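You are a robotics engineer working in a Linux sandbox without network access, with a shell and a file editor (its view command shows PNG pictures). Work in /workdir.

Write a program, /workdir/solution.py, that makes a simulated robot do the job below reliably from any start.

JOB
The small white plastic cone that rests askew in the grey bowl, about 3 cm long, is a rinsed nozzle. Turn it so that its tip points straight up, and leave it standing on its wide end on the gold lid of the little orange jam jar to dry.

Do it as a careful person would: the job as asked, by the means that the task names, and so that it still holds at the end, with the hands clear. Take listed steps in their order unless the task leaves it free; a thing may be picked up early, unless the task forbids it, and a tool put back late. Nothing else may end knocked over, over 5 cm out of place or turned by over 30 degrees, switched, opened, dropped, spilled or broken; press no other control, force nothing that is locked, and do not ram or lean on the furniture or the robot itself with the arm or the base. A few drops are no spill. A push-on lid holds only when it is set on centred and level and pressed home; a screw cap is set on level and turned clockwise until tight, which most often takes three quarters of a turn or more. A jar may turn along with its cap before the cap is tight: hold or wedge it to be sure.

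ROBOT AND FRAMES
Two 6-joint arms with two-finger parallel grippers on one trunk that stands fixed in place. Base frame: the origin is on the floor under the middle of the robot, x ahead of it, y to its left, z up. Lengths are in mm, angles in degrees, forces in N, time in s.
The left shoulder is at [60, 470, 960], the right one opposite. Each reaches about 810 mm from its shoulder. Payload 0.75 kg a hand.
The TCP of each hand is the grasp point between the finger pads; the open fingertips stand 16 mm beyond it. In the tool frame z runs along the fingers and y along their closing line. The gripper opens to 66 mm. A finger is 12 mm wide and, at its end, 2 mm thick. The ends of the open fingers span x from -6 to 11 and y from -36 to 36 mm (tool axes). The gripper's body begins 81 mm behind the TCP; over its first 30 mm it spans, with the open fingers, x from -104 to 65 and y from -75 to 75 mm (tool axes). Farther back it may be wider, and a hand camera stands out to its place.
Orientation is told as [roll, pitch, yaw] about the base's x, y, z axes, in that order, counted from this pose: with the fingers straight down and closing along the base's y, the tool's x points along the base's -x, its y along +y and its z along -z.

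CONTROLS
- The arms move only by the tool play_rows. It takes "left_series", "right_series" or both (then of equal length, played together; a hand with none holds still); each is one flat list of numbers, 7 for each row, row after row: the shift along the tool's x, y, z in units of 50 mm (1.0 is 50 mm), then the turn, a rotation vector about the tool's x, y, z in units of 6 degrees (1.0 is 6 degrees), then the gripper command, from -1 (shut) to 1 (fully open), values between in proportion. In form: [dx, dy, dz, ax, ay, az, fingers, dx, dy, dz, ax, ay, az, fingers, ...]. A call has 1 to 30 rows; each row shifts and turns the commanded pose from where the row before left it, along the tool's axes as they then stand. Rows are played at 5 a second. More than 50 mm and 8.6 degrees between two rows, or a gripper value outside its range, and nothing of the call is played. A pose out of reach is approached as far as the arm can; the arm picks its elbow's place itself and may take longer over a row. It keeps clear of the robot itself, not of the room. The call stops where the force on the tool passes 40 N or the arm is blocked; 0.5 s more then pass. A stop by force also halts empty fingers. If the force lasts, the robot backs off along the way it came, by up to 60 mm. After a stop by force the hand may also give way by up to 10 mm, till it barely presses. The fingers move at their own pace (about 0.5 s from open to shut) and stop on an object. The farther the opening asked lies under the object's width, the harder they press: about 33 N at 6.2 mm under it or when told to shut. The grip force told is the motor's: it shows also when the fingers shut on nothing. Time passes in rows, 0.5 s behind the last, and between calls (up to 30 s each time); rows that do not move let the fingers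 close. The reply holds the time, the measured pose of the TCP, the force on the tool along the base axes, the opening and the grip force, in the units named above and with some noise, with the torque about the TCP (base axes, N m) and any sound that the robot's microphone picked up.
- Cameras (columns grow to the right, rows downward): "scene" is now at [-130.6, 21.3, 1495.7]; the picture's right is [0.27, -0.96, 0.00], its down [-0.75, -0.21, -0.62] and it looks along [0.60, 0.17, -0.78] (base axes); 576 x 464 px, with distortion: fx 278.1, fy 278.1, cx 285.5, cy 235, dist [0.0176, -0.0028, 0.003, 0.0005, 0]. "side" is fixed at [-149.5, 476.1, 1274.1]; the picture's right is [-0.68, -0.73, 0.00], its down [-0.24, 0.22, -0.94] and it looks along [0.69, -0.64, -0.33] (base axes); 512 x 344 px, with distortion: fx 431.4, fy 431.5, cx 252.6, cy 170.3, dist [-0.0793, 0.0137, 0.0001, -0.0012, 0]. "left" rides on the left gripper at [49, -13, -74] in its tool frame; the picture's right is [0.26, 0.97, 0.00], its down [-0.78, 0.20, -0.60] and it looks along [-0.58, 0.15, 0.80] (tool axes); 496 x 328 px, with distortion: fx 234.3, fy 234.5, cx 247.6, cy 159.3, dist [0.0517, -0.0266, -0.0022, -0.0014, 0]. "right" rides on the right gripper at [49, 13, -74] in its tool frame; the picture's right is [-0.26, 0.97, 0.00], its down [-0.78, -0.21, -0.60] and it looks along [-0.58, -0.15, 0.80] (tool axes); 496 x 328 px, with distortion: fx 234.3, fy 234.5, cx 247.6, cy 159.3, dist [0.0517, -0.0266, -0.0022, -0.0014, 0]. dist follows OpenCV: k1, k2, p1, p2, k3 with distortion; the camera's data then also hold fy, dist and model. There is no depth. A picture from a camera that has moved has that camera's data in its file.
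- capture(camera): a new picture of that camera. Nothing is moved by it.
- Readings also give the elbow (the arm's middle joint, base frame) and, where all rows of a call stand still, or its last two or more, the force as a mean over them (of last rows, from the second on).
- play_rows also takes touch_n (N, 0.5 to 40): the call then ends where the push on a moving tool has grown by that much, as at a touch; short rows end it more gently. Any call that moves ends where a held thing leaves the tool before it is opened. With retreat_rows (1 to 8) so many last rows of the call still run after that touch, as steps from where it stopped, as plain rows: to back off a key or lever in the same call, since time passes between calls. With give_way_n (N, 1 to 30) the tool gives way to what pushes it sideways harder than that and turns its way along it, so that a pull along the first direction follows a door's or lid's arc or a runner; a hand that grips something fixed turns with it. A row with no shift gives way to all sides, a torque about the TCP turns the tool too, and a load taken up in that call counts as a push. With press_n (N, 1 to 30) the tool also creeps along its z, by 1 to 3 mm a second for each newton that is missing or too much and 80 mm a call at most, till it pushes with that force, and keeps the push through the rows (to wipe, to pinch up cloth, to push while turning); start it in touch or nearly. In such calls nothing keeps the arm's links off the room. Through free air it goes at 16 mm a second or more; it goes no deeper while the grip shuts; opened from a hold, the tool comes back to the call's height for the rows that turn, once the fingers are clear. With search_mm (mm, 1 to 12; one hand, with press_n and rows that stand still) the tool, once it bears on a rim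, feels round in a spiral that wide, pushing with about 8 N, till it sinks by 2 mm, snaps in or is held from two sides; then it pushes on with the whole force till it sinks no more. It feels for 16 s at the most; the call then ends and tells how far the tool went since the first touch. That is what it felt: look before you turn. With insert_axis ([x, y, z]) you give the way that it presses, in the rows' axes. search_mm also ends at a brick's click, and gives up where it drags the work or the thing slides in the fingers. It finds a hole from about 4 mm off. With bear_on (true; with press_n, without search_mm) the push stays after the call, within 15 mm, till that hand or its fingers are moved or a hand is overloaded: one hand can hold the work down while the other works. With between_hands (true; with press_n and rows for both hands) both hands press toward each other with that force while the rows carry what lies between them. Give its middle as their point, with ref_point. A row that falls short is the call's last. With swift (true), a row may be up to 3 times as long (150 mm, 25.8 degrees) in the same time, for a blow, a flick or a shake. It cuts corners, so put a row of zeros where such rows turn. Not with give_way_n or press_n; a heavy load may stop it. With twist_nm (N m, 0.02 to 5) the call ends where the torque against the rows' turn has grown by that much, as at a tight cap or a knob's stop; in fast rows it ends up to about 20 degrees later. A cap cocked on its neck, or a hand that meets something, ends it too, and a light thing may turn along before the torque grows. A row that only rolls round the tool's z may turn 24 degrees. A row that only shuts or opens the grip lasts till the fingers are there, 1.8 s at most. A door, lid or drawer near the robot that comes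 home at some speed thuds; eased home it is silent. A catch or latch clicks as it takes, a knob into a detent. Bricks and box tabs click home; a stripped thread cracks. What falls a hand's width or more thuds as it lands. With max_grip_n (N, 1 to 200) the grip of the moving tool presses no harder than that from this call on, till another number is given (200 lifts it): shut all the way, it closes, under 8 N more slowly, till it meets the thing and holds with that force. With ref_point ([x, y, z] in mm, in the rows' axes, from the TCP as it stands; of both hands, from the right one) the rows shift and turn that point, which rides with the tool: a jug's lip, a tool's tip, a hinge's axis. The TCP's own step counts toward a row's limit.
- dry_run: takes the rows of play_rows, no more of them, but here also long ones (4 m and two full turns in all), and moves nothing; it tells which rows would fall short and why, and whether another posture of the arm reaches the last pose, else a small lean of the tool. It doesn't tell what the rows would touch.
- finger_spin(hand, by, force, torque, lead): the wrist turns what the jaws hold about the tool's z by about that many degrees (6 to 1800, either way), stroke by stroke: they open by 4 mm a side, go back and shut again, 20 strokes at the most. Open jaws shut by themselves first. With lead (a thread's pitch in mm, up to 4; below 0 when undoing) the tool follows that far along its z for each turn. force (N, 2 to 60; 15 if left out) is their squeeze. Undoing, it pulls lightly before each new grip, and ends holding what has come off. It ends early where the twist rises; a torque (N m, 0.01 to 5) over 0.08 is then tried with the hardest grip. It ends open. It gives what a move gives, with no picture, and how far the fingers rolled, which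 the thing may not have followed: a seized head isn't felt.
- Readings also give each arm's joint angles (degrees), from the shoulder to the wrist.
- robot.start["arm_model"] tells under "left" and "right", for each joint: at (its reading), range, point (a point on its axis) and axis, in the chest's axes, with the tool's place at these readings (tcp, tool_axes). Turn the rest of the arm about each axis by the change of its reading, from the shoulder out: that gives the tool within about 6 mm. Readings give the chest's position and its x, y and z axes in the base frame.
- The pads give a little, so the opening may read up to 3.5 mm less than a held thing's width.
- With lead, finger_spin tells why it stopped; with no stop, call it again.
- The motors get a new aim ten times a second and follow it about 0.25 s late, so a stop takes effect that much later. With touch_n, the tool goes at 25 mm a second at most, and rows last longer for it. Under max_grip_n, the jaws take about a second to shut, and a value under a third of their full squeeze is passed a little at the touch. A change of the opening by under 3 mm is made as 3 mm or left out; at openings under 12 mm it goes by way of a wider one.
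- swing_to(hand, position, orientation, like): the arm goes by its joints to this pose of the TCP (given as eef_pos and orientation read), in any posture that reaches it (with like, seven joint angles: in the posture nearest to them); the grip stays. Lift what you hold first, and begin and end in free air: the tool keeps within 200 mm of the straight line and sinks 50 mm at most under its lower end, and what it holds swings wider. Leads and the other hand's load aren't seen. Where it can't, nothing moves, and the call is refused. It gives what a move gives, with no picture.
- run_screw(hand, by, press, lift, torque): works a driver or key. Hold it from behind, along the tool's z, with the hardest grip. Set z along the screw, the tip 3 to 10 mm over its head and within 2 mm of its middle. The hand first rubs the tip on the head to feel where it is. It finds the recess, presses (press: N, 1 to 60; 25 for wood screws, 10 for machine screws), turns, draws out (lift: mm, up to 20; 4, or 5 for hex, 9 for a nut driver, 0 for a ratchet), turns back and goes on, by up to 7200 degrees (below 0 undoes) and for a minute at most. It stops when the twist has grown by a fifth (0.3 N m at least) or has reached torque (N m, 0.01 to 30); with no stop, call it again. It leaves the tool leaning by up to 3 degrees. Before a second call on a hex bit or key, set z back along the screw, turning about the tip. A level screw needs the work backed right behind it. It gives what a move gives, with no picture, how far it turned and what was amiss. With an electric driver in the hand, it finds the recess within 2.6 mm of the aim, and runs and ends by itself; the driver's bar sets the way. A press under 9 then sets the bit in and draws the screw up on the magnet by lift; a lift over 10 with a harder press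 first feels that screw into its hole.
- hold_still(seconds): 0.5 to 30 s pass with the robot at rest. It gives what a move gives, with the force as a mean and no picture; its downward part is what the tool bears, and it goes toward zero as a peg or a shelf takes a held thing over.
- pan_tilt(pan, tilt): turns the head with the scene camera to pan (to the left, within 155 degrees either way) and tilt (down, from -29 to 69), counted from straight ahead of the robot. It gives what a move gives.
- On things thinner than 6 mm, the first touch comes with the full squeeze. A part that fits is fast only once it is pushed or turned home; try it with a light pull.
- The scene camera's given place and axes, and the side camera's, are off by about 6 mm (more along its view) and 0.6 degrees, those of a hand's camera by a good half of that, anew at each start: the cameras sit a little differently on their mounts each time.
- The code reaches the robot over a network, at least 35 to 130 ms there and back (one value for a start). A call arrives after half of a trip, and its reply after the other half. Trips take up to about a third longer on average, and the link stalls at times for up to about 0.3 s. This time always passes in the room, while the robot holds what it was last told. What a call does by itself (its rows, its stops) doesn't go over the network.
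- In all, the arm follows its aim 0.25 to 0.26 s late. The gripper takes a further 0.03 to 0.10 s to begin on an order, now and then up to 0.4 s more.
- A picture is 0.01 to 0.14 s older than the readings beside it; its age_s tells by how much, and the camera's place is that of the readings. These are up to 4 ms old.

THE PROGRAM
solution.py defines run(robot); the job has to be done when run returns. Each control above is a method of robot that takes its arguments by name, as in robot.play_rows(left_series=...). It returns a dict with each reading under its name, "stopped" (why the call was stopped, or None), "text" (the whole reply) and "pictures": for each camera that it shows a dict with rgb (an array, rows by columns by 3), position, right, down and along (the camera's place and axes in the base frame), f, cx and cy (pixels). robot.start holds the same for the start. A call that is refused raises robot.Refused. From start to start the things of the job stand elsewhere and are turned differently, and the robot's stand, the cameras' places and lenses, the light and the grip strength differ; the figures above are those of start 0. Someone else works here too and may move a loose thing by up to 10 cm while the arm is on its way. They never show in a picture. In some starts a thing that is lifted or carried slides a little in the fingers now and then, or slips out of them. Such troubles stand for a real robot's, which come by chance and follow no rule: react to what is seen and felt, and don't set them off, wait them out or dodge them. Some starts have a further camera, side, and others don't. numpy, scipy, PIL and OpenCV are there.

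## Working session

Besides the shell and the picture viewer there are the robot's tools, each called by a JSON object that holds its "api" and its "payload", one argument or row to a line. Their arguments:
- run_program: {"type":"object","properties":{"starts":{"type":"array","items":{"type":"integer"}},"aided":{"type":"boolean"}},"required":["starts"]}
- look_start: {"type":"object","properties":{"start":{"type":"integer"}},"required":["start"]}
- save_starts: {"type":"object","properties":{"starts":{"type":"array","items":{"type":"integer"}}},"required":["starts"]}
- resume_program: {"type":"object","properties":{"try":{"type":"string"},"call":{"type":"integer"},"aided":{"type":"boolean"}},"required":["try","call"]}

Start 0 reads:
time_s: 0.0
left_eef_pos: [301.0, 187.9, 1081.2]
left_orientation: [0.5, 0.5, 0.1]
left_contact_force: [0.9, 0.8, 0.5]
left_ft_torque: [-0.01, 0.03, -0.02]
left_gripper_width: 66.0
left_finger_force: 0.1
left_joint angles: [49.5, 2.9, 0.0, 82.5, 0.0, 95.4, 49.5]
left_elbow: [108.1, 413.1, 1257.0]
right_eef_pos: [267.6, -112.1, 1088.3]
right_orientation: [-0.5, 0.2, 0.1]
right_contact_force: [0.4, 1.4, -0.1]
right_ft_torque: [-0.03, 0.01, -0.04]
right_gripper_width: 66.0
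right_finger_force: 0.0
right_joint angles: [59.9, 11.7, 0.0, 69.3, -0.1, 99.4, 59.8]
right_elbow: [120.0, -367.0, 1241.9]
chest position: [0.0, 0.0, 960.0]
chest axes: [[1.0, 0.0, 0.0], [0.0, 1.0, 0.0], [0.0, 0.0, 1.0]]
head pan, tilt: [15.6, 51.4]
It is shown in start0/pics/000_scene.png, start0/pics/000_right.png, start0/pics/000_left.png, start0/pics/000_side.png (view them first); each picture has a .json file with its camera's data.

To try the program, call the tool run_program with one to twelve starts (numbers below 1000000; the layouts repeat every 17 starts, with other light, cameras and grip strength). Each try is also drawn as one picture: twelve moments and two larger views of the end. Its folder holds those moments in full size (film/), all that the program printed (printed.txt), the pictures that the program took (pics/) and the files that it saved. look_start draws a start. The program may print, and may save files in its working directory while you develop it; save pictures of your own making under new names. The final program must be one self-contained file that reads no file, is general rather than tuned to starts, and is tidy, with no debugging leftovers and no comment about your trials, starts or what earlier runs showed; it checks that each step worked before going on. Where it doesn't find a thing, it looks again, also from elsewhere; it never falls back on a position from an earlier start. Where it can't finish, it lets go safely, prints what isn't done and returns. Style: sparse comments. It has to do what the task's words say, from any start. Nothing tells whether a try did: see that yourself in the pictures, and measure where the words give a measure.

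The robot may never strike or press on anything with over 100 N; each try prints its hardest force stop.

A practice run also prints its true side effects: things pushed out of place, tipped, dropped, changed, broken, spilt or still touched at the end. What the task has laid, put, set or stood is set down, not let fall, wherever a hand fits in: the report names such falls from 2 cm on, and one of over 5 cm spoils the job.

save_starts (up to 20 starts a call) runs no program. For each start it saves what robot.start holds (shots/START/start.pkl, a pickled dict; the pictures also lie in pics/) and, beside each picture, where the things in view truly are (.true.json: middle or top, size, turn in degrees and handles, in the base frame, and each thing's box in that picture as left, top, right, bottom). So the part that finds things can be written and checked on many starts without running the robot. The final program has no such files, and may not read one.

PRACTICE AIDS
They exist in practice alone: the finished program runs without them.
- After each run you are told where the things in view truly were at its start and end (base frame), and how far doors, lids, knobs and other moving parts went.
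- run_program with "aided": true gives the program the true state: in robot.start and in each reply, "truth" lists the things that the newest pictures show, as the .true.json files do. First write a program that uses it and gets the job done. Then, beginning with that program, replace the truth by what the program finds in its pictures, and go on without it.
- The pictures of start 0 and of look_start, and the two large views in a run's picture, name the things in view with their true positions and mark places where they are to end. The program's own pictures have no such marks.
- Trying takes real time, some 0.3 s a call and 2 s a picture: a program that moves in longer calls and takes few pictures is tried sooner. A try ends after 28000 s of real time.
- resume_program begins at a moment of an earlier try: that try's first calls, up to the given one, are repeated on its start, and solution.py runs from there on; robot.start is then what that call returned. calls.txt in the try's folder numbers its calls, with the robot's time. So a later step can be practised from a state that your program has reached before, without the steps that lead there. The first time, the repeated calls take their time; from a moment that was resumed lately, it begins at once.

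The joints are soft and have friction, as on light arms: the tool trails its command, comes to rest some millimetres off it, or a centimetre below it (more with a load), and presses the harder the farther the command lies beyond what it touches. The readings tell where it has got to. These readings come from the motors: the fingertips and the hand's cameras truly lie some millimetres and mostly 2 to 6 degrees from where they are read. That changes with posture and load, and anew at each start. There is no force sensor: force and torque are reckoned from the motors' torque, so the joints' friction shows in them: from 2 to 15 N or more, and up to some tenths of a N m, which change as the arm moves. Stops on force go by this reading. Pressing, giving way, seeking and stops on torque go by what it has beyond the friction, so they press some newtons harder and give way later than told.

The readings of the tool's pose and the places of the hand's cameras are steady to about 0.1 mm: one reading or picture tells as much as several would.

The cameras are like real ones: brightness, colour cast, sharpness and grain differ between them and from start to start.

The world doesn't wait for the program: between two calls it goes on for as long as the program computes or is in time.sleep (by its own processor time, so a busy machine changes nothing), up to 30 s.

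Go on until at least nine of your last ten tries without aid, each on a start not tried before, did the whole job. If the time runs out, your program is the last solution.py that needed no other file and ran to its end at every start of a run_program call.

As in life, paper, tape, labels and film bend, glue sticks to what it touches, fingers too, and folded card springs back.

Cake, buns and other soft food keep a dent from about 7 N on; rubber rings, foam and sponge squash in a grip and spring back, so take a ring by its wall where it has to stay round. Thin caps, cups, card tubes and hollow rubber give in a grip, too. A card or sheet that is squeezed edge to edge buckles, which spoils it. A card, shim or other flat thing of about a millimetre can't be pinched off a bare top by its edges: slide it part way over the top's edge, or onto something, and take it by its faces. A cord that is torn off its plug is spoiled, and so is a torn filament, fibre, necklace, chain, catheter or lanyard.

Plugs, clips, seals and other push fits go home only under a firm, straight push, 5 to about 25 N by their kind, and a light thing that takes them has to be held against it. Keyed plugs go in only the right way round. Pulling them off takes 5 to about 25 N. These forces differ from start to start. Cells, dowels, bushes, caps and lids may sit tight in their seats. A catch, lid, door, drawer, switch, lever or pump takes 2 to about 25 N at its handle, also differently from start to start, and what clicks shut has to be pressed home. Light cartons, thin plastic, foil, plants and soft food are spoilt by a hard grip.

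```bash
cd /workdir; ls -laR . | head -50; cat start0/pics/*.json; nproc; python3 -c "import cv2, scipy, numpy; print(cv2.__version__, scipy.__version__, numpy.__version__)"
```

```text
.:
total 16
drwxr-xr-x  4 agent agent 4096 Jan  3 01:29 .
drwxr-xr-x 22 root  root  4096 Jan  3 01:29 ..
drwxr-xr-x  2 agent agent 4096 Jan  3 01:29 pics
drwxr-xr-x  3 agent agent 4096 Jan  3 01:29 start0

./pics:
total 8
drwxr-xr-x 2 agent agent 4096 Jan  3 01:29 .
drwxr-xr-x 4 agent agent 4096 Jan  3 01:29 ..

./start0:
total 12
drwxr-xr-x 3 agent agent 4096 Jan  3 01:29 .
drwxr-xr-x 4 agent agent 4096 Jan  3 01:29 ..
drwxr-xr-x 2 agent agent 4096 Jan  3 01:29 pics

./start0/pics:
total 1060
drwxr-xr-x 2 agent agent   4096 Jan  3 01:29 .
drwxr-xr-x 3 agent agent   4096 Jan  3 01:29 ..
-rw-r--r-- 1 agent agent    275 Jan  1  1970 000_left.json
-rw-r--r-- 1 agent agent 223984 Jan  1  1970 000_left.png
-rw-r--r-- 1 agent agent    277 Jan  1  1970 000_right.json
-rw-r--r-- 1 agent agent 214235 Jan  1  1970 000_right.png
-rw-r--r-- 1 agent agent    273 Jan  1  1970 000_scene.json
-rw-r--r-- 1 agent agent 367803 Jan  1  1970 000_scene.png
-rw-r--r-- 1 agent agent    277 Jan  1  1970 000_side.json
-rw-r--r-- 1 agent agent 249263 Jan  1  1970 000_side.png
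{"position": [252.8, 175.4, 1154.6], "right": [-0.257, 0.9663, 0.0129], "down": [0.7802, 0.1997, 0.5928], "along": [0.5702, 0.1624, -0.8053], "f": 234.3, "cx": 247.6, "cy": 159.3, "fy": 234.5, "dist": [0.0517, -0.0266, -0.0022, -0.0014, 0], "model": "radial", "age_s": 0.018}{"position": [220.3, -98.9, 1162.8], "right": [0.2542, 0.9671, -0.0082], "down": [0.778, -0.1994, 0.5957], "along": [0.5744, -0.1579, -0.8032], "f": 234.3, "cx": 247.6, "cy": 159.3, "fy": 234.5, "dist": [0.0517, -0.0266, -0.0022, -0.0014, 0], "model": "radial", "age_s": 0.018}{"position": [-130.6, 21.3, 1495.7], "right": [0.2685, -0.9633, 0.0], "down": [-0.7526, -0.2098, -0.6241], "along": [0.6012, 0.1676, -0.7813], "f": 278.1, "cx": 285.5, "cy": 235.0, "fy": 278.1, "dist": [0.0176, -0.0028, 0.003, 0.0005, 0], "model": "radial", "age_s": 0.034}{"position": [-149.5, 476.1, 1274.1], "right": [-0.6785, -0.7346, 0.0], "down": [-0.2419, 0.2234, -0.9442], "along": [0.6936, -0.6407, -0.3292], "f": 431.4, "cx": 252.6, "cy": 170.3, "fy": 431.5, "dist": [-0.0793, 0.0137, 0.0001, -0.0012, 0], "model": "radial", "age_s": 0.033}2
4.12.0 1.16.1 2.3.5
```

View /workdir/start0/pics/000_scene.png

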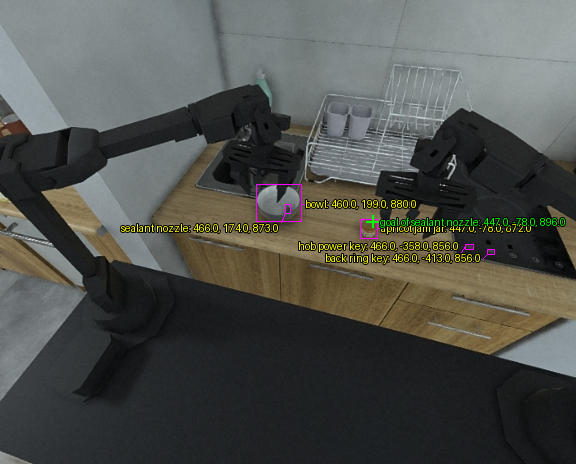

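View /workdir/start0/pics/000_right.png

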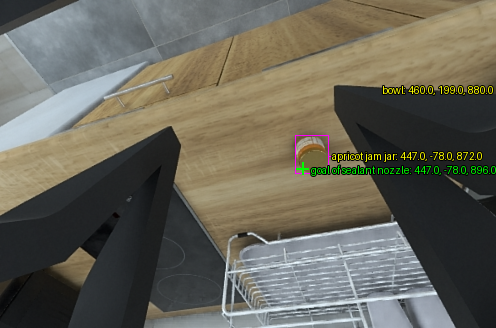

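View /workdir/start0/pics/000_left.png

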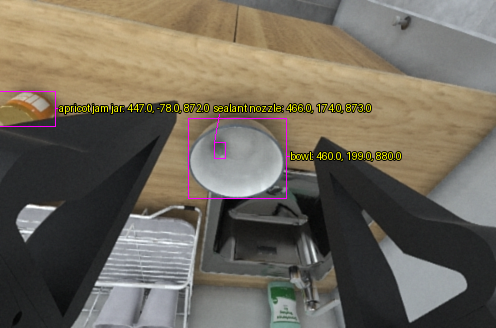

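View /workdir/start0/pics/000_side.png

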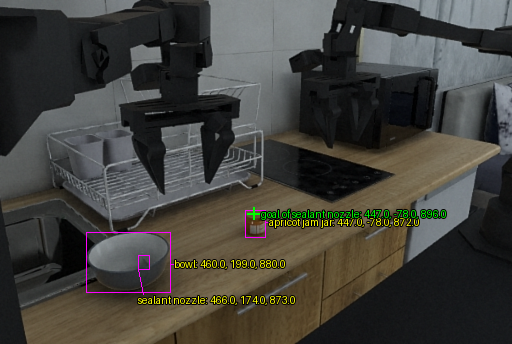

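{"api": "save_starts", "payload": {
  "starts": [0,1,2,3,4,5,6,7,8,9,10,11,12,13,14,15,16]
}}

```text
shots/0: start.pkl, pics/000_scene.true.json, pics/000_right.true.json, pics/000_left.true.json, pics/000_side.true.json
shots/1: start.pkl, pics/000_scene.true.json, pics/000_right.true.json, pics/000_left.true.json, pics/000_side.true.json
shots/2: start.pkl, pics/000_scene.true.json, pics/000_right.true.json, pics/000_left.true.json, pics/000_side.true.json
shots/3: start.pkl, pics/000_scene.true.json, pics/000_right.true.json, pics/000_left.true.json, pics/000_side.true.json
shots/4: start.pkl, pics/000_scene.true.json, pics/000_right.true.json, pics/000_left.true.json, pics/000_side.true.json
shots/5: start.pkl, pics/000_scene.true.json, pics/000_right.true.json, pics/000_left.true.json, pics/000_side.true.json
shots/6: start.pkl, pics/000_scene.true.json, pics/000_right.true.json, pics/000_left.true.json, pics/000_side.true.json
shots/7: start.pkl, pics/000_scene.true.json, pics/000_right.true.json, pics/000_left.true.json, pics/000_side.true.json
shots/8: start.pkl, pics/000_scene.true.json, pics/000_right.true.json, pics/000_left.true.json, pics/000_side.true.json
shots/9: start.pkl, pics/000_scene.true.json, pics/000_right.true.json, pics/000_left.true.json, pics/000_side.true.json
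shots/10: start.pkl, pics/000_scene.true.json, pics/000_right.true.json, pics/000_left.true.json, pics/000_side.true.json
shots/11: start.pkl, pics/000_scene.true.json, pics/000_right.true.json, pics/000_left.true.json, pics/000_side.true.json
shots/12: start.pkl, pics/000_scene.true.json, pics/000_right.true.json, pics/000_left.true.json, pics/000_side.true.json
shots/13: start.pkl, pics/000_scene.true.json, pics/000_right.true.json, pics/000_left.true.json, pics/000_side.true.json
shots/14: start.pkl, pics/000_scene.true.json, pics/000_right.true.json, pics/000_left.true.json, pics/000_side.true.json
shots/15: start.pkl, pics/000_scene.true.json, pics/000_right.true.json, pics/000_left.true.json, pics/000_side.true.json
shots/16: start.pkl, pics/000_scene.true.json, pics/000_right.true.json, pics/000_left.true.json, pics/000_side.true.json
```

```bash
cd /workdir; ls -R shots/0; cat shots/0/pics/000_scene.true.json; echo; cat shots/0/pics/000_left.true.json; python3 -c "
import pickle
s=pickle.load(open('shots/0/start.pkl','rb'))
for k,v in s.items():
    if k=='pictures':
        for c,p in v.items(): print(c,{a:(b if a!='rgb' else b.shape) for a,b in p.items()})
    else: print(k,repr(v))
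"
```

```text
shots/0:
pics
start.pkl

shots/0/pics:
000_left.json
000_left.png
000_left.true.json
000_right.json
000_right.png
000_right.true.json
000_scene.json
000_scene.png
000_scene.true.json
000_side.json
000_side.png
000_side.true.json
{"time_s": 0.0, "things": [{"name": "sealant nozzle", "centre": [466.0, 174.0, 873.0], "size": [18.0, 18.0, 28.0], "yaw": 179.0, "tilt": 16, "foot_top_z": [856.0, 890.0], "box": [285, 204, 290, 213]}, {"name": "apricot jam jar", "centre": [447.0, -78.0, 872.0], "size": [42.0, 42.0, 43.0], "yaw": -70.0, "tilt": 0, "foot_top_z": [850.0, 893.0], "box": [360, 219, 377, 238]}, {"name": "bowl", "centre": [460.0, 199.0, 880.0], "size": [136.0, 133.0, 59.0], "yaw": -180.0, "tilt": 0, "foot_top_z": [850.0, 909.0], "box": [256, 184, 301, 221]}, {"name": "hob power key", "centre": [466.0, -358.0, 856.0], "handles": [[466.0, -358.0, 857.0]], "moves": "slides", "axis": [0.0, 0.0, -1.0], "now": -0.0, "shut_open": [0.0, 2.0], "box": [465, 244, 473, 249]}, {"name": "back ring key", "centre": [466.0, -413.0, 856.0], "handles": [[466.0, -413.0, 857.0]], "moves": "slides", "axis": [0.0, 0.0, -1.0], "now": -0.0, "shut_open": [0.0, 2.0], "box": [487, 249, 494, 254]}]}
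{"time_s": 0.0, "things": [{"name": "sealant nozzle", "centre": [466.0, 174.0, 873.0], "size": [18.0, 18.0, 28.0], "yaw": 179.0, "tilt": 16, "foot_top_z": [856.0, 890.0], "box": [214, 142, 225, 158]}, {"name": "apricot jam jar", "centre": [447.0, -78.0, 872.0], "size": [42.0, 42.0, 43.0], "yaw": -70.0, "tilt": 0, "foot_top_z": [850.0, 893.0], "box": [-3, 91, 55, 126]}, {"name": "bowl", "centre": [460.0, 199.0, 880.0], "size": [136.0, 133.0, 59.0], "yaw": -180.0, "tilt": 0, "foot_top_z": [850.0, 909.0], "box": [188, 118, 286, 198]}, {"name": "hob power key", "centre": [466.0, -358.0, 856.0], "handles": [[466.0, -358.0, 857.0]], "moves": "slides", "axis": [0.0, 0.0, -1.0], "now": -0.0, "shut_open": [0.0, 2.0]}, {"name": "back ring key", "centre": [466.0, -413.0, 856.0], "handles": [[466.0, -413.0, 857.0]], "moves": "slides", "axis": [0.0, 0.0, -1.0], "now": -0.0, "shut_open": [0.0, 2.0]}]}stopped None
text 'time_s: 0.0\nleft_eef_pos: [301.0, 187.9, 1081.2]\nleft_orientation: [0.5, 0.5, 0.1]\nleft_contact_force: [0.9, 0.8, 0.5]\nleft_ft_torque: [-0.01, 0.03, -0.02]\nleft_gripper_width: 66.0\nleft_finger_force: 0.1\nleft_joint angles: [49.5, 2.9, 0.0, 82.5, 0.0, 95.4, 49.5]\nleft_elbow: [108.1, 413.1, 1257.0]\nright_eef_pos: [267.6, -112.1, 1088.3]\nright_orientation: [-0.5, 0.2, 0.1]\nright_contact_force: [0.4, 1.4, -0.1]\nright_ft_torque: [-0.03, 0.01, -0.04]\nright_gripper_width: 66.0\nright_finger_force: 0.0\nright_joint angles: [59.9, 11.7, 0.0, 69.3, -0.1, 99.4, 59.8]\nright_elbow: [120.0, -367.0, 1241.9]\nchest position: [0.0, 0.0, 960.0]\nchest axes: [[1.0, 0.0, 0.0], [0.0, 1.0, 0.0], [0.0, 0.0, 1.0]]\nhead pan, tilt: [15.6, 51.4]'
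time_s 0.0
left_eef_pos [301.0, 187.9, 1081.2]
left_orientation [0.5, 0.5, 0.1]
left_contact_force [0.9, 0.8, 0.5]
left_ft_torque [-0.01, 0.03, -0.02]
left_gripper_width 66.0
left_finger_force 0.1
left_joint angles [49.5, 2.9, 0.0, 82.5, 0.0, 95.4, 49.5]
left_elbow [108.1, 413.1, 1257.0]
right_eef_pos [267.6, -112.1, 1088.3]
right_orientation [-0.5, 0.2, 0.1]
right_contact_force [0.4, 1.4, -0.1]
right_ft_torque [-0.03, 0.01, -0.04]
right_gripper_width 66.0
right_finger_force 0.0
right_joint angles [59.9, 11.7, 0.0, 69.3, -0.1, 99.4, 59.8]
right_elbow [120.0, -367.0, 1241.9]
chest position [0.0, 0.0, 960.0]
chest axes [[1.0, 0.0, 0.0], [0.0, 1.0, 0.0], [0.0, 0.0, 1.0]]
head pan, tilt [15.6, 51.4]
scene {'position': array([-130.6,   21.3, 1495.7]), 'right': array([ 0.2685, -0.9633,  0.    ]), 'down': array([-0.7526, -0.2098, -0.6241]), 'along': array([ 0.6012,  0.1676, -0.7813]), 'f': 278.1, 'cx': 285.5, 'cy': 235.0, 'fy': 278.1, 'dist': array([ 0.0176, -0.0028,  0.003 ,  0.0005,  0.    ]), 'model': 'radial', 'age_s': 0.034, 'rgb': (464, 576, 3)}
right {'position': array([ 220.3,  -98.9, 1162.8]), 'right': array([ 0.2542,  0.9671, -0.0082]), 'down': array([ 0.778 , -0.1994,  0.5957]), 'along': array([ 0.5744, -0.1579, -0.8032]), 'f': 234.3, 'cx': 247.6, 'cy': 159.3, 'fy': 234.5, 'dist': array([ 0.0517, -0.0266, -0.0022, -0.0014,  0.    ]), 'model': 'radial', 'age_s': 0.018, 'rgb': (328, 496, 3)}
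left {'position': array([ 252.8,  175.4, 1154.6]), 'right': array([-0.257 ,  0.9663,  0.0129]), 'down': array([0.7802, 0.1997, 0.5928]), 'along': array([ 0.5702,  0.1624, -0.8053]), 'f': 234.3, 'cx': 247.6, 'cy': 159.3, 'fy': 234.5, 'dist': array([ 0.0517, -0.0266, -0.0022, -0.0014,  0.    ]), 'model': 'radial', 'age_s': 0.018, 'rgb': (328, 496, 3)}
side {'position': array([-149.5,  476.1, 1274.1]), 'right': array([-0.6785, -0.7346,  0.    ]), 'down': array([-0.2419,  0.2234, -0.9442]), 'along': array([ 0.6936, -0.6407, -0.3292]), 'f': 431.4, 'cx': 252.6, 'cy': 170.3, 'fy': 431.5, 'dist': array([-0.0793,  0.0137,  0.0001, -0.0012,  0.    ]), 'model': 'radial', 'age_s': 0.033, 'rgb': (344, 512, 3)}
arm_model {'left': {'at': [49.5, 2.86, 0.0, 82.51, 0.02, 95.38, 49.51], 'range': [[-175.0, 175.0], [-104.0, 70.0], [0.0, 0.0], [2.0, 178.0], [-175.0, 175.0], [-105.0, 126.0], [-175.0, 175.0]], 'point': [[60.0, 470.0, -48.0], [60.0, 470.0, 0.0], [60.0, 470.0, 0.0], [108.3, 413.4, 296.7], [237.8, 261.8, 312.8], [302.5, 186.0, 320.9], [301.6, 187.0, 216.2]], 'axis': [[0.0, 0.0, -1.0], [0.7604, 0.6495, 0.0], [0.0, 0.0, 0.0], [0.7604, 0.6495, 0.0], [-0.6473, 0.7579, -0.0808], [0.7604, 0.6494, -0.0004], [0.0087, -0.0096, 0.9999]], 'slides': [False, False, False, False, False, False, False], 'tcp': [300.9, 187.9, 121.2], 'tool_axes': [[-1.0, -0.001, 0.0079], [-0.0009, 1.0, 0.0096], [-0.0079, 0.0096, -0.9999]]}, 'right': {'at': [59.91, 11.75, 0.0, 69.35, -0.08, 99.45, 59.77], 'range': [[-175.0, 175.0], [-104.0, 70.0], [0.0, 0.0], [2.0, 178.0], [-175.0, 175.0], [-105.0, 126.0], [-175.0, 175.0]], 'point': [[60.0, -470.0, -48.1], [60.0, -470.0, 0.0], [60.0, -470.0, 0.0], [119.8, -366.7, 281.6], [218.9, -195.7, 312.6], [268.4, -110.3, 328.0], [268.1, -111.2, 223.3]], 'axis': [[0.0, 0.0, 1.0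], [-0.8653, 0.5013, 0.0], [0.0, 0.0, 0.0], [-0.8653, 0.5013, 0.0], [0.4953, 0.8548, 0.1548], [-0.8651, 0.5015, -0.0014], [-0.0035, -0.0089, -1.0]], 'slides': [False, False, False, False, False, False, False], 'tcp': [267.8, -112.0, 128.3], 'tool_axes': [[-1.0, -0.0014, 0.0027], [-0.0014, 1.0, -0.0089], [-0.0027, -0.0089, -1.0]]}}
```

```bash
cd /workdir; python3 -c "
import pickle,json,glob
import numpy as np
from PIL import Image
for i in range(17):
    s=pickle.load(open(f'shots/{i}/start.pkl','rb'))
    T={}
    for f in glob.glob(f'shots/{i}/pics/*.true.json'):
        for t in json.load(open(f))['things']: T[t['name']]=t
    print(i, list(s['pictures']), s['left_eef_pos'], s['right_eef_pos'], s['head pan, tilt'], s['chest position'], s['arm_model']['left']['point'][1], s['pictures']['scene']['position'])
    for n,t in T.items():
        if 'size' in t: print('    ',n,t['centre'],t['size'],t['yaw'],t['tilt'],t['foot_top_z'])
        else: print('    ',n,t['centre'])
ims=[Image.open(f'shots/{i}/pics/000_scene.png') for i in range(17)]
print([im.size for im in ims])
for k in range(2):
    W=Image.new('RGB',(3*640,3*480))
    for j,im in enumerate(ims[k*9:k*9+9]): W.paste(im,((j%3)*640,(j//3)*480))
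    W.save(f'pics/scenes{k}.png')
"
```

```text
0 ['scene', 'right', 'left', 'side'] [301.0, 187.9, 1081.2] [267.6, -112.1, 1088.3] [15.6, 51.4] [0.0, 0.0, 960.0] [60.0, 470.0, 0.0] [-130.6   21.3 1495.7]
     sealant nozzle [466.0, 174.0, 873.0] [18.0, 18.0, 28.0] 179.0 16 [856.0, 890.0]
     apricot jam jar [447.0, -78.0, 872.0] [42.0, 42.0, 43.0] -70.0 0 [850.0, 893.0]
     bowl [460.0, 199.0, 880.0] [136.0, 133.0, 59.0] -180.0 0 [850.0, 909.0]
     hob power key [466.0, -358.0, 856.0]
     back ring key [466.0, -413.0, 856.0]
1 ['scene', 'right', 'left', 'side'] [404.4, 399.4, 1109.7] [287.2, -44.5, 1082.6] [11.5, 44.1] [0.1, 0.1, 960.0] [60.0, 470.0, 0.0] [-122.5   17.3 1506.2]
     sealant nozzle [416.0, 219.0, 873.0] [18.0, 18.0, 28.0] 179.0 16 [856.0, 890.0]
     apricot jam jar [462.0, 74.0, 872.0] [42.0, 42.0, 43.0] 49.0 0 [850.0, 893.0]
     bowl [410.0, 244.0, 880.0] [136.0, 133.0, 59.0] 180.0 0 [850.0, 909.0]
     hob power key [416.0, -308.0, 856.0]
     back ring key [416.0, -363.0, 856.0]
     tap spout [765.0, 473.0, 902.0]
     front ring key [416.0, -418.0, 856.0]
     kitchen tap [806.0, 513.0, 943.0]
2 ['scene', 'right', 'left', 'side'] [330.0, 257.9, 1084.4] [288.8, -23.8, 1058.2] [24.6, 51.7] [0.0, -0.1, 959.9] [60.0, 470.0, 0.0] [-135.2   32.9 1495.2]
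     sealant nozzle [416.0, 202.0, 873.0] [18.0, 18.0, 28.0] 179.0 16 [856.0, 890.0]
     apricot jam jar [394.0, 55.0, 872.0] [42.0, 42.0, 43.0] 174.0 0 [850.0, 893.0]
     bowl [410.0, 227.0, 880.0] [136.0, 133.0, 59.0] 180.0 0 [850.0, 909.0]
     hob power key [416.0, -308.0, 856.0]
     back ring key [416.0, -363.0, 856.0]
3 ['scene', 'right', 'left', 'side'] [287.1, 41.7, 1058.3] [407.4, -365.0, 1094.7] [-25.5, 56.6] [-0.0, 0.0, 959.9] [60.0, 470.0, 0.0] [-140.4  -31.6 1488.8]
     sealant nozzle [466.0, -114.0, 873.0] [18.0, 18.0, 28.0] 179.0 16 [856.0, 890.0]
     apricot jam jar [501.0, -196.0, 872.0] [42.0, 42.0, 43.0] 157.0 0 [850.0, 893.0]
     back ring key [466.0, -363.0, 856.0]
     front ring key [466.0, -418.0, 856.0]
     hob power key [466.0, -308.0, 856.0]
     hob minus key [466.0, -473.0, 856.0]
     bowl [460.0, -89.0, 880.0] [136.0, 133.0, 59.0] -180.0 0 [850.0, 909.0]
     hob plus key [466.0, -528.0, 856.0]
     cutlery drawer [538.0, -377.0, 712.0]
4 ['scene', 'right', 'left', 'side'] [288.9, 30.1, 1058.7] [340.2, -288.9, 1085.0] [-0.2, 57.0] [0.0, 0.2, 959.9] [60.0, 470.0, 0.0] [-1.3380e+02 -3.0000e-01  1.4883e+03]
     sealant nozzle [366.0, -12.0, 873.0] [18.0, 18.0, 28.0] 179.0 16 [856.0, 890.0]
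     apricot jam jar [261.0, -155.0, 872.0] [42.0, 42.0, 43.0] -10.0 0 [850.0, 893.0]
     bowl [360.0, 13.0, 880.0] [136.0, 133.0, 59.0] -180.0 0 [850.0, 909.0]
     hob power key [366.0, -258.0, 856.0]
     back ring key [366.0, -313.0, 856.0]
     front ring key [366.0, -368.0, 856.0]
     hob minus key [366.0, -423.0, 856.0]
     hob plus key [366.0, -478.0, 856.0]
     cutlery drawer [438.0, -327.0, 712.0]
     dish rack [703.0, 38.0, 988.0] [437.0, 349.0, 275.0] -90.0 0 [850.0, 1126.0]
5 ['scene', 'right', 'left', 'side'] [284.7, 55.8, 1059.0] [356.3, -273.1, 1081.1] [-8.3, 54.0] [-0.1, -0.0, 960.0] [60.0, 470.0, 0.0] [-131.2  -11.  1492.2]
     sealant nozzle [466.0, -84.0, 873.0] [18.0, 18.0, 28.0] 179.0 16 [856.0, 890.0]
     apricot jam jar [355.0, -118.0, 872.0] [42.0, 42.0, 43.0] -83.0 0 [850.0, 893.0]
     hob power key [466.0, -258.0, 856.0]
     back ring key [466.0, -313.0, 856.0]
     front ring key [466.0, -368.0, 856.0]
     bowl [460.0, -59.0, 880.0] [136.0, 133.0, 59.0] -180.0 0 [850.0, 909.0]
     hob plus key [466.0, -478.0, 856.0]
     cutlery drawer [538.0, -327.0, 712.0]
6 ['scene', 'right', 'left', 'side'] [258.2, 133.5, 1111.1] [277.6, -85.8, 1059.5] [7.0, 38.2] [-0.0, 0.2, 960.2] [60.0, 470.0, 0.0] [-116.8   11.1 1515.4]
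     sealant nozzle [426.0, 65.0, 873.0] [18.0, 18.0, 28.0] 179.0 16 [856.0, 890.0]
     apricot jam jar [392.0, -34.0, 872.0] [42.0, 42.0, 43.0] -14.0 0 [850.0, 893.0]
     bowl [420.0, 90.0, 880.0] [136.0, 133.0, 59.0] 180.0 0 [850.0, 909.0]
     hob power key [466.0, -308.0, 856.0]
     back ring key [466.0, -363.0, 856.0]
     front ring key [466.0, -418.0, 856.0]
7 ['scene', 'right', 'left', 'side'] [270.1, 107.2, 1060.1] [299.6, -188.9, 1110.1] [-14.9, 44.3] [-0.0, -0.0, 960.2] [60.0, 470.0, 0.0] [-123.9  -22.1 1505.9]
     sealant nozzle [416.0, 38.0, 873.0] [18.0, 18.0, 28.0] 179.0 16 [856.0, 890.0]
     apricot jam jar [349.0, -80.0, 872.0] [42.0, 42.0, 43.0] 45.0 0 [850.0, 893.0]
     bowl [410.0, 63.0, 880.0] [136.0, 133.0, 59.0] -180.0 0 [850.0, 909.0]
     hob power key [416.0, -258.0, 856.0]
     back ring key [416.0, -313.0, 856.0]
     front ring key [416.0, -368.0, 856.0]
     hob minus key [416.0, -423.0, 856.0]
     hob plus key [416.0, -478.0, 856.0]
8 ['scene', 'right', 'left', 'side'] [352.6, 285.0, 1117.5] [283.6, -60.9, 1059.1] [18.9, 46.1] [-0.0, 0.0, 959.9] [60.0, 470.0, 0.0] [-127.1   27.4 1503.3]
     sealant nozzle [466.0, 165.0, 873.0] [18.0, 18.0, 28.0] 179.0 16 [856.0, 890.0]
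     apricot jam jar [483.0, 51.0, 872.0] [42.0, 42.0, 43.0] 147.0 0 [850.0, 893.0]
     bowl [460.0, 190.0, 880.0] [136.0, 133.0, 59.0] 180.0 0 [850.0, 909.0]
     hob power key [466.0, -358.0, 856.0]
     back ring key [466.0, -413.0, 856.0]
9 ['scene', 'right', 'left', 'side'] [382.5, 365.3, 1060.9] [289.6, -19.9, 1058.1] [20.1, 39.5] [0.0, 0.0, 960.2] [60.0, 470.0, 0.0] [-122.6   30.9 1513.4]
     sealant nozzle [416.0, 183.0, 873.0] [18.0, 18.0, 28.0] 179.0 16 [856.0, 890.0]
     apricot jam jar [456.0, 77.0, 872.0] [42.0, 42.0, 43.0] 106.0 0 [850.0, 893.0]
     bowl [410.0, 208.0, 880.0] [136.0, 133.0, 59.0] 180.0 0 [850.0, 909.0]
     hob power key [416.0, -308.0, 856.0]
     back ring key [416.0, -363.0, 856.0]
     tap spout [765.0, 473.0, 902.0]
10 ['scene', 'right', 'left', 'side'] [419.6, 307.3, 1060.0] [290.6, -1.3, 1058.0] [3.3, 55.8] [0.1, 0.1, 960.0] [60.0, 470.0, 0.0] [-132.6    4.4 1489.7]
     sealant nozzle [366.0, 231.0, 873.0] [18.0, 18.0, 28.0] 179.0 16 [856.0, 890.0]
     apricot jam jar [262.0, -20.0, 872.0] [42.0, 42.0, 43.0] -173.0 0 [850.0, 893.0]
     bowl [360.0, 256.0, 880.0] [136.0, 133.0, 59.0] 180.0 0 [850.0, 909.0]
     hob power key [366.0, -308.0, 856.0]
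     tap spout [715.0, 473.0, 902.0]
     kitchen tap [756.0, 513.0, 943.0]
     back ring key [366.0, -363.0, 856.0]
     dish rack [703.0, -12.0, 988.0] [437.0, 349.0, 275.0] -90.0 0 [850.0, 1126.0]
     cutlery cup [788.0, 100.0, 948.0] [157.0, 88.0, 93.0] -90.0 0 [902.0, 995.0]
11 ['scene', 'right', 'left', 'side'] [309.0, 358.3, 1146.0] [395.1, -470.2, 1036.5] [2.6, 36.7] [0.0, 0.0, 960.1] [60.0, 470.0, 0.0] [-115.3    4.2 1517.7]
     sealant nozzle [416.0, 265.0, 873.0] [18.0, 18.0, 28.0] 179.0 16 [856.0, 890.0]
     apricot jam jar [453.0, 137.0, 872.0] [42.0, 42.0, 43.0] 146.0 0 [850.0, 893.0]
     hob plus key [416.0, -478.0, 856.0]
     hob minus key [416.0, -423.0, 856.0]
     front ring key [416.0, -368.0, 856.0]
     back ring key [416.0, -313.0, 856.0]
     hob power key [416.0, -258.0, 856.0]
     bowl [410.0, 290.0, 880.0] [136.0, 133.0, 59.0] -180.0 0 [850.0, 909.0]
     cutlery drawer [488.0, -327.0, 712.0]
     microwave door [546.0, -845.0, 983.0]
12 ['scene', 'right', 'left', 'side'] [395.9, 470.1, 1077.9] [332.4, -320.2, 1082.4] [-10.8, 48.1] [-0.2, -0.0, 960.0] [60.0, 470.0, 0.0] [-125.8  -15.4 1500.4]
     sealant nozzle [466.0, -88.0, 873.0] [18.0, 18.0, 28.0] 179.0 16 [856.0, 890.0]
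     apricot jam jar [368.0, -200.0, 872.0] [42.0, 42.0, 43.0] 151.0 0 [850.0, 893.0]
     hob power key [466.0, -308.0, 856.0]
     back ring key [466.0, -363.0, 856.0]
     front ring key [466.0, -418.0, 856.0]
     hob minus key [466.0, -473.0, 856.0]
     bowl [460.0, -63.0, 880.0] [136.0, 133.0, 59.0] 180.0 0 [850.0, 909.0]
     cutlery drawer [538.0, -377.0, 712.0]
13 ['scene', 'right', 'left', 'side'] [287.8, 39.1, 1058.6] [362.9, -269.0, 1101.0] [-16.1, 41.3] [0.1, 0.1, 960.1] [60.0, 470.0, 0.0] [-122.1  -24.6 1510.5]
     sealant nozzle [416.0, -2.0, 873.0] [18.0, 18.0, 28.0] 179.0 16 [856.0, 890.0]
     apricot jam jar [384.0, -159.0, 872.0] [42.0, 42.0, 43.0] 159.0 0 [850.0, 893.0]
     bowl [410.0, 23.0, 880.0] [136.0, 133.0, 59.0] 180.0 0 [850.0, 909.0]
     hob power key [416.0, -258.0, 856.0]
     back ring key [416.0, -313.0, 856.0]
     front ring key [416.0, -368.0, 856.0]
     hob minus key [416.0, -423.0, 856.0]
     hob plus key [416.0, -478.0, 856.0]
     cutlery drawer [488.0, -327.0, 712.0]
14 ['scene', 'right', 'left', 'side'] [396.2, 470.0, 1109.2] [343.4, -464.6, 1112.5] [-27.6, 57.4] [0.1, 0.1, 960.0] [60.0, 470.0, 0.0] [-142.6  -33.7 1487.8]
     sealant nozzle [366.0, -118.0, 873.0] [18.0, 18.0, 28.0] 179.0 16 [856.0, 890.0]
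     apricot jam jar [290.0, -210.0, 872.0] [42.0, 42.0, 43.0] -153.0 0 [850.0, 893.0]
     hob minus key [366.0, -473.0, 856.0]
     front ring key [366.0, -418.0, 856.0]
     hob plus key [366.0, -528.0, 856.0]
     back ring key [366.0, -363.0, 856.0]
     hob power key [366.0, -308.0, 856.0]
     tap spout [715.0, 473.0, 902.0]
     kitchen tap [756.0, 513.0, 943.0]
     cutlery drawer [438.0, -377.0, 712.0]
     bowl [360.0, -93.0, 880.0] [136.0, 133.0, 59.0] 180.0 0 [850.0, 909.0]
15 ['scene', 'right', 'left', 'side'] [434.3, 351.2, 1060.3] [290.5, -10.4, 1058.5] [28.1, 48.5] [-0.1, -0.0, 959.9] [60.0, 470.0, 0.0] [-134.4   38.8 1499.7]
     sealant nozzle [366.0, 192.0, 873.0] [18.0, 18.0, 28.0] 179.0 16 [856.0, 890.0]
     apricot jam jar [346.0, 56.0, 872.0] [42.0, 42.0, 43.0] 144.0 0 [850.0, 893.0]
     bowl [360.0, 217.0, 880.0] [136.0, 133.0, 59.0] 180.0 0 [850.0, 909.0]
     tap spout [715.0, 473.0, 902.0]
     hob power key [366.0, -308.0, 856.0]
     kitchen tap [756.0, 513.0, 943.0]
     back ring key [366.0, -363.0, 856.0]
     dish rack [703.0, -12.0, 988.0] [437.0, 349.0, 275.0] -90.0 0 [850.0, 1126.0]
     cutlery cup [788.0, 100.0, 948.0] [157.0, 88.0, 93.0] -90.0 0 [902.0, 995.0]
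     washing-up liquid [852.0, 458.0, 963.0] [78.0, 50.0, 225.0] -90.0 0 [850.0, 1075.0]
16 ['scene', 'right', 'left', 'side'] [387.7, 350.0, 1098.6] [282.3, -68.1, 1059.5] [-2.6, 50.8] [-0.2, 0.0, 959.8] [60.0, 470.0, 0.0] [-127.2   -3.7 1496.5]
     sealant nozzle [466.0, 203.0, 873.0] [18.0, 18.0, 28.0] 179.0 16 [856.0, 890.0]
     apricot jam jar [474.0, 48.0, 872.0] [42.0, 42.0, 43.0] -29.0 0 [850.0, 893.0]
     bowl [460.0, 228.0, 880.0] [136.0, 133.0, 59.0] -180.0 0 [850.0, 909.0]
[(576, 464), (576, 464), (576, 464), (576, 464), (576, 464), (576, 464), (576, 464), (576, 464), (576, 464), (576, 464), (576, 464), (576, 464), (576, 464), (576, 464), (576, 464), (576, 464), (576, 464)]
```

View /workdir/pics/scenes0.png

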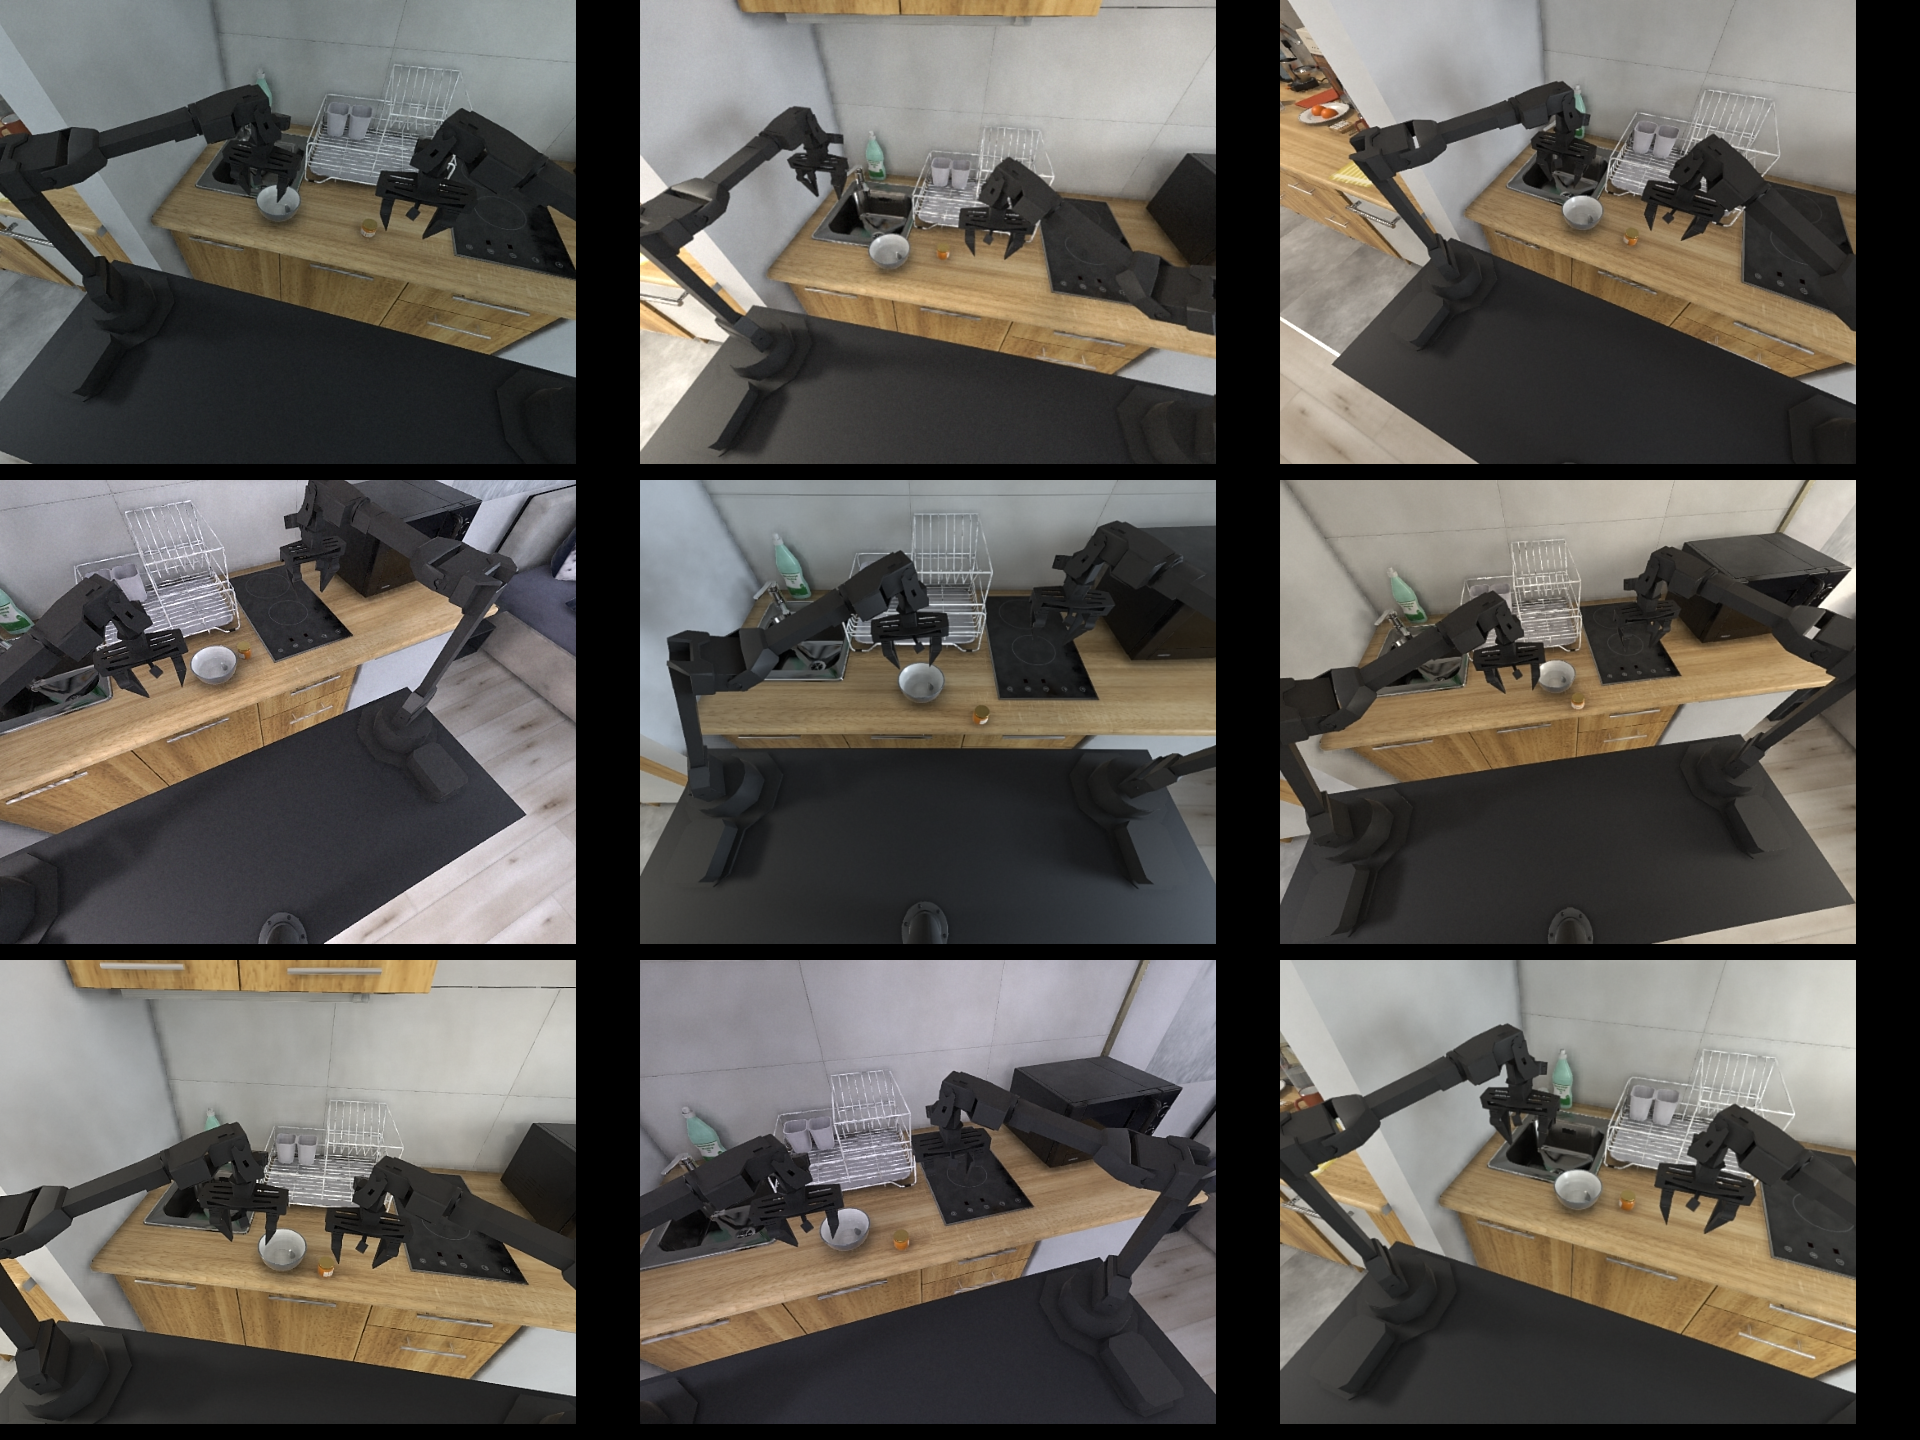

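View /workdir/pics/scenes1.png

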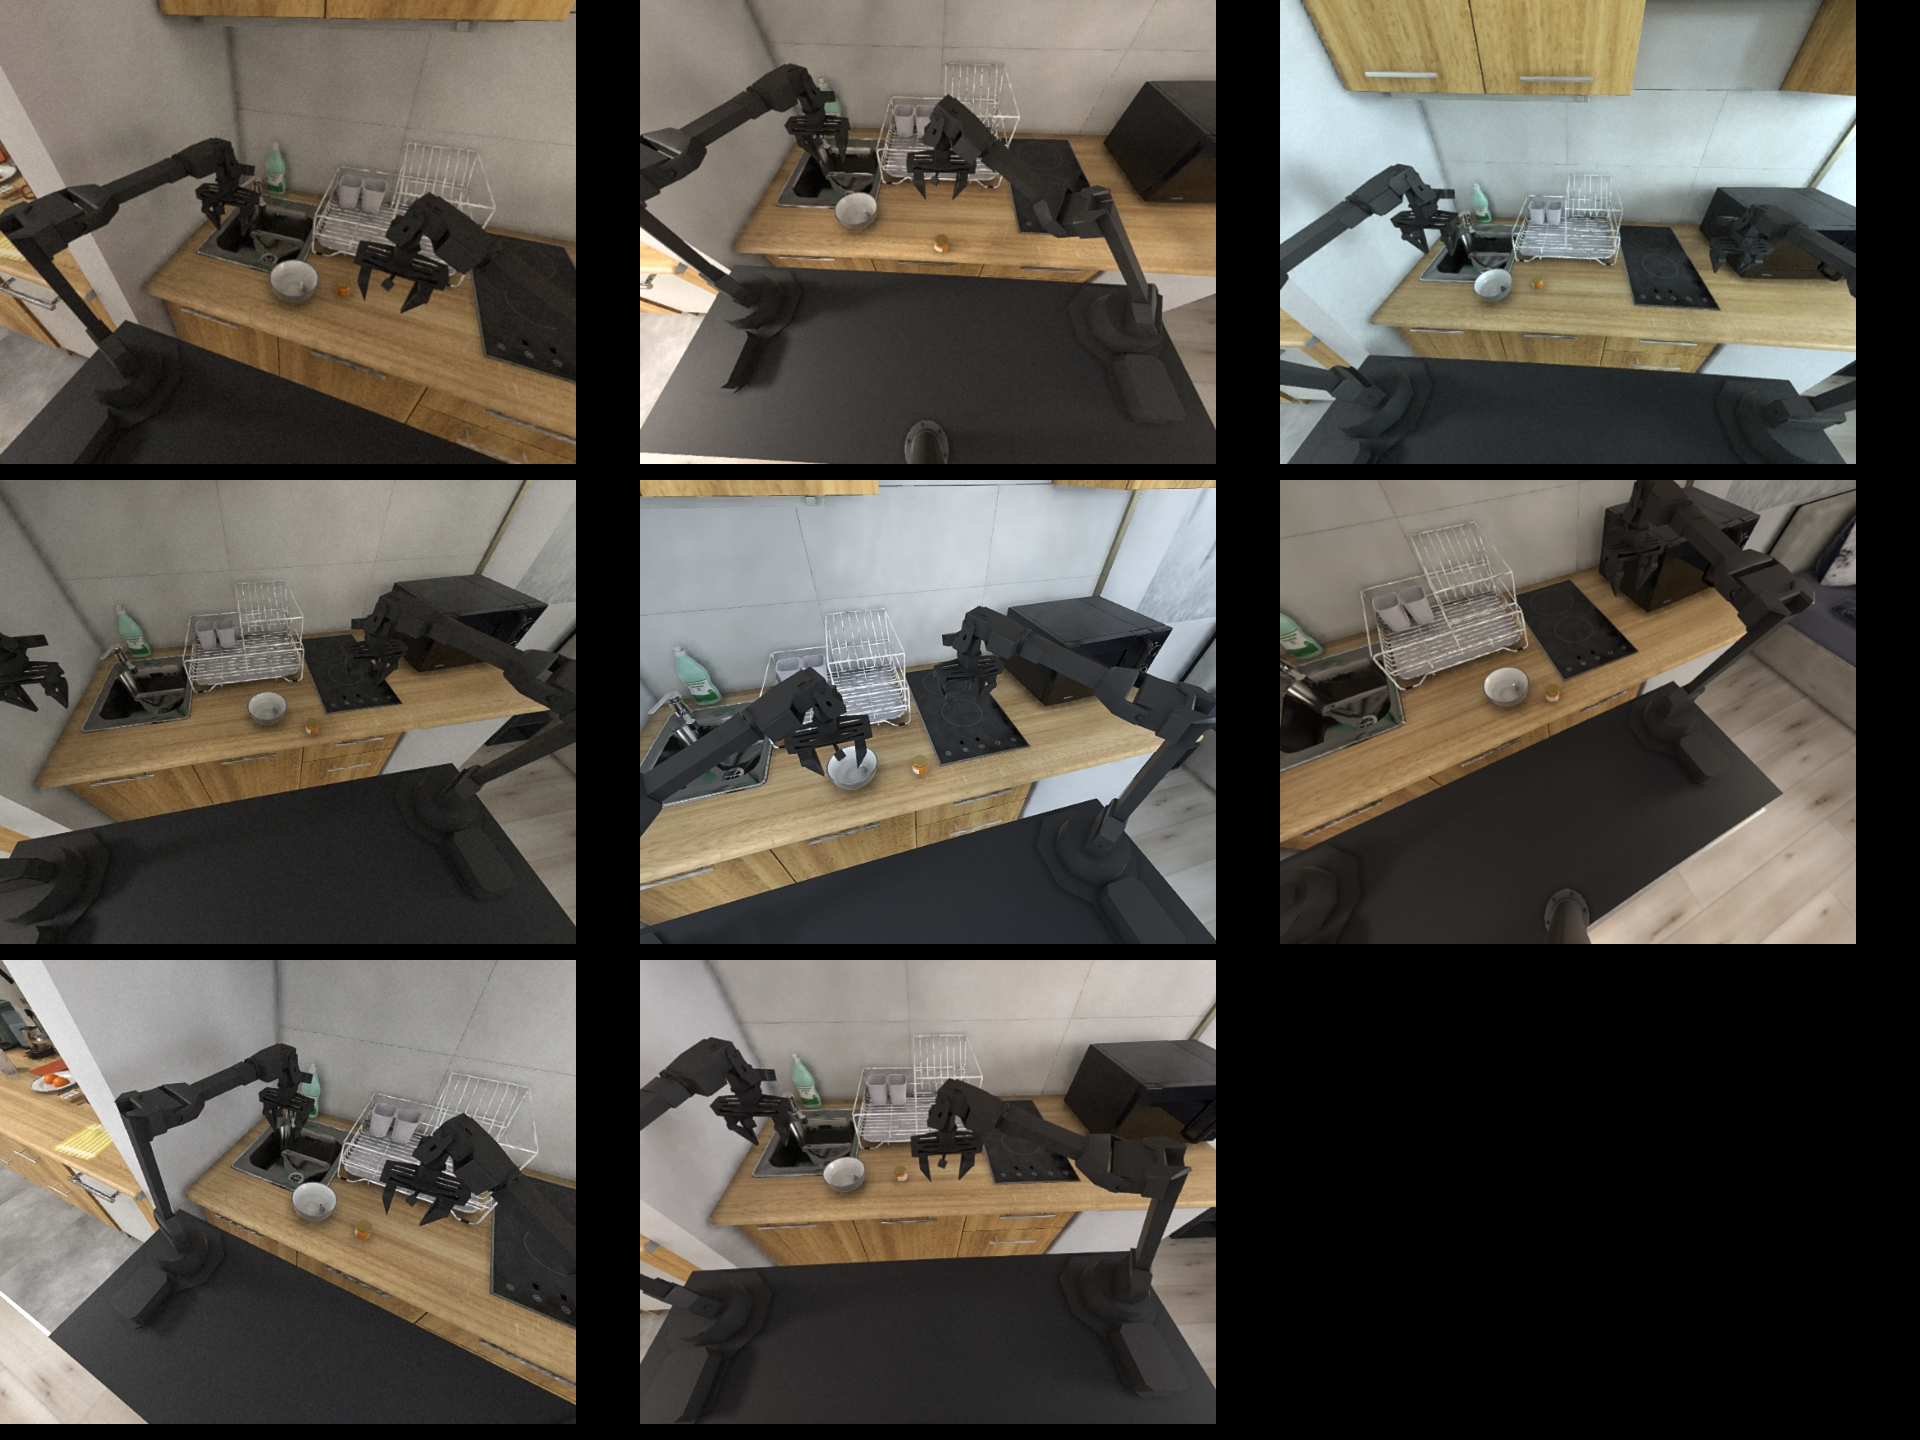

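```bash
cd /workdir; python3 -c "
import pickle,json,glob
import numpy as np
from PIL import Image, ImageDraw
tiles=[]
for i in range(17):
    for c in ['left','right','side','scene']:
        T=json.load(open(f'shots/{i}/pics/000_{c}.true.json'))['things']
        for t in T:
            if t['name']=='sealant nozzle' and 'box' in t and c in ('left','right','side'):
                b=t['box']; cx=(b[0]+b[2])//2; cy=(b[1]+b[3])//2
                im=Image.open(f'shots/{i}/pics/000_{c}.png').crop((cx-30,cy-30,cx+30,cy+30)).resize((300,300),Image.BICUBIC)
                ImageDraw.Draw(im).text((3,3),f'{i} {c}',fill='red')
                tiles.append(im)
print(len(tiles))
W=Image.new('RGB',(6*300,300*((len(tiles)+5)//6)))
for j,im in enumerate(tiles): W.paste(im,((j%6)*300,(j//6)*300))
W.save('pics/noz.png')
"
```

```text
34
```

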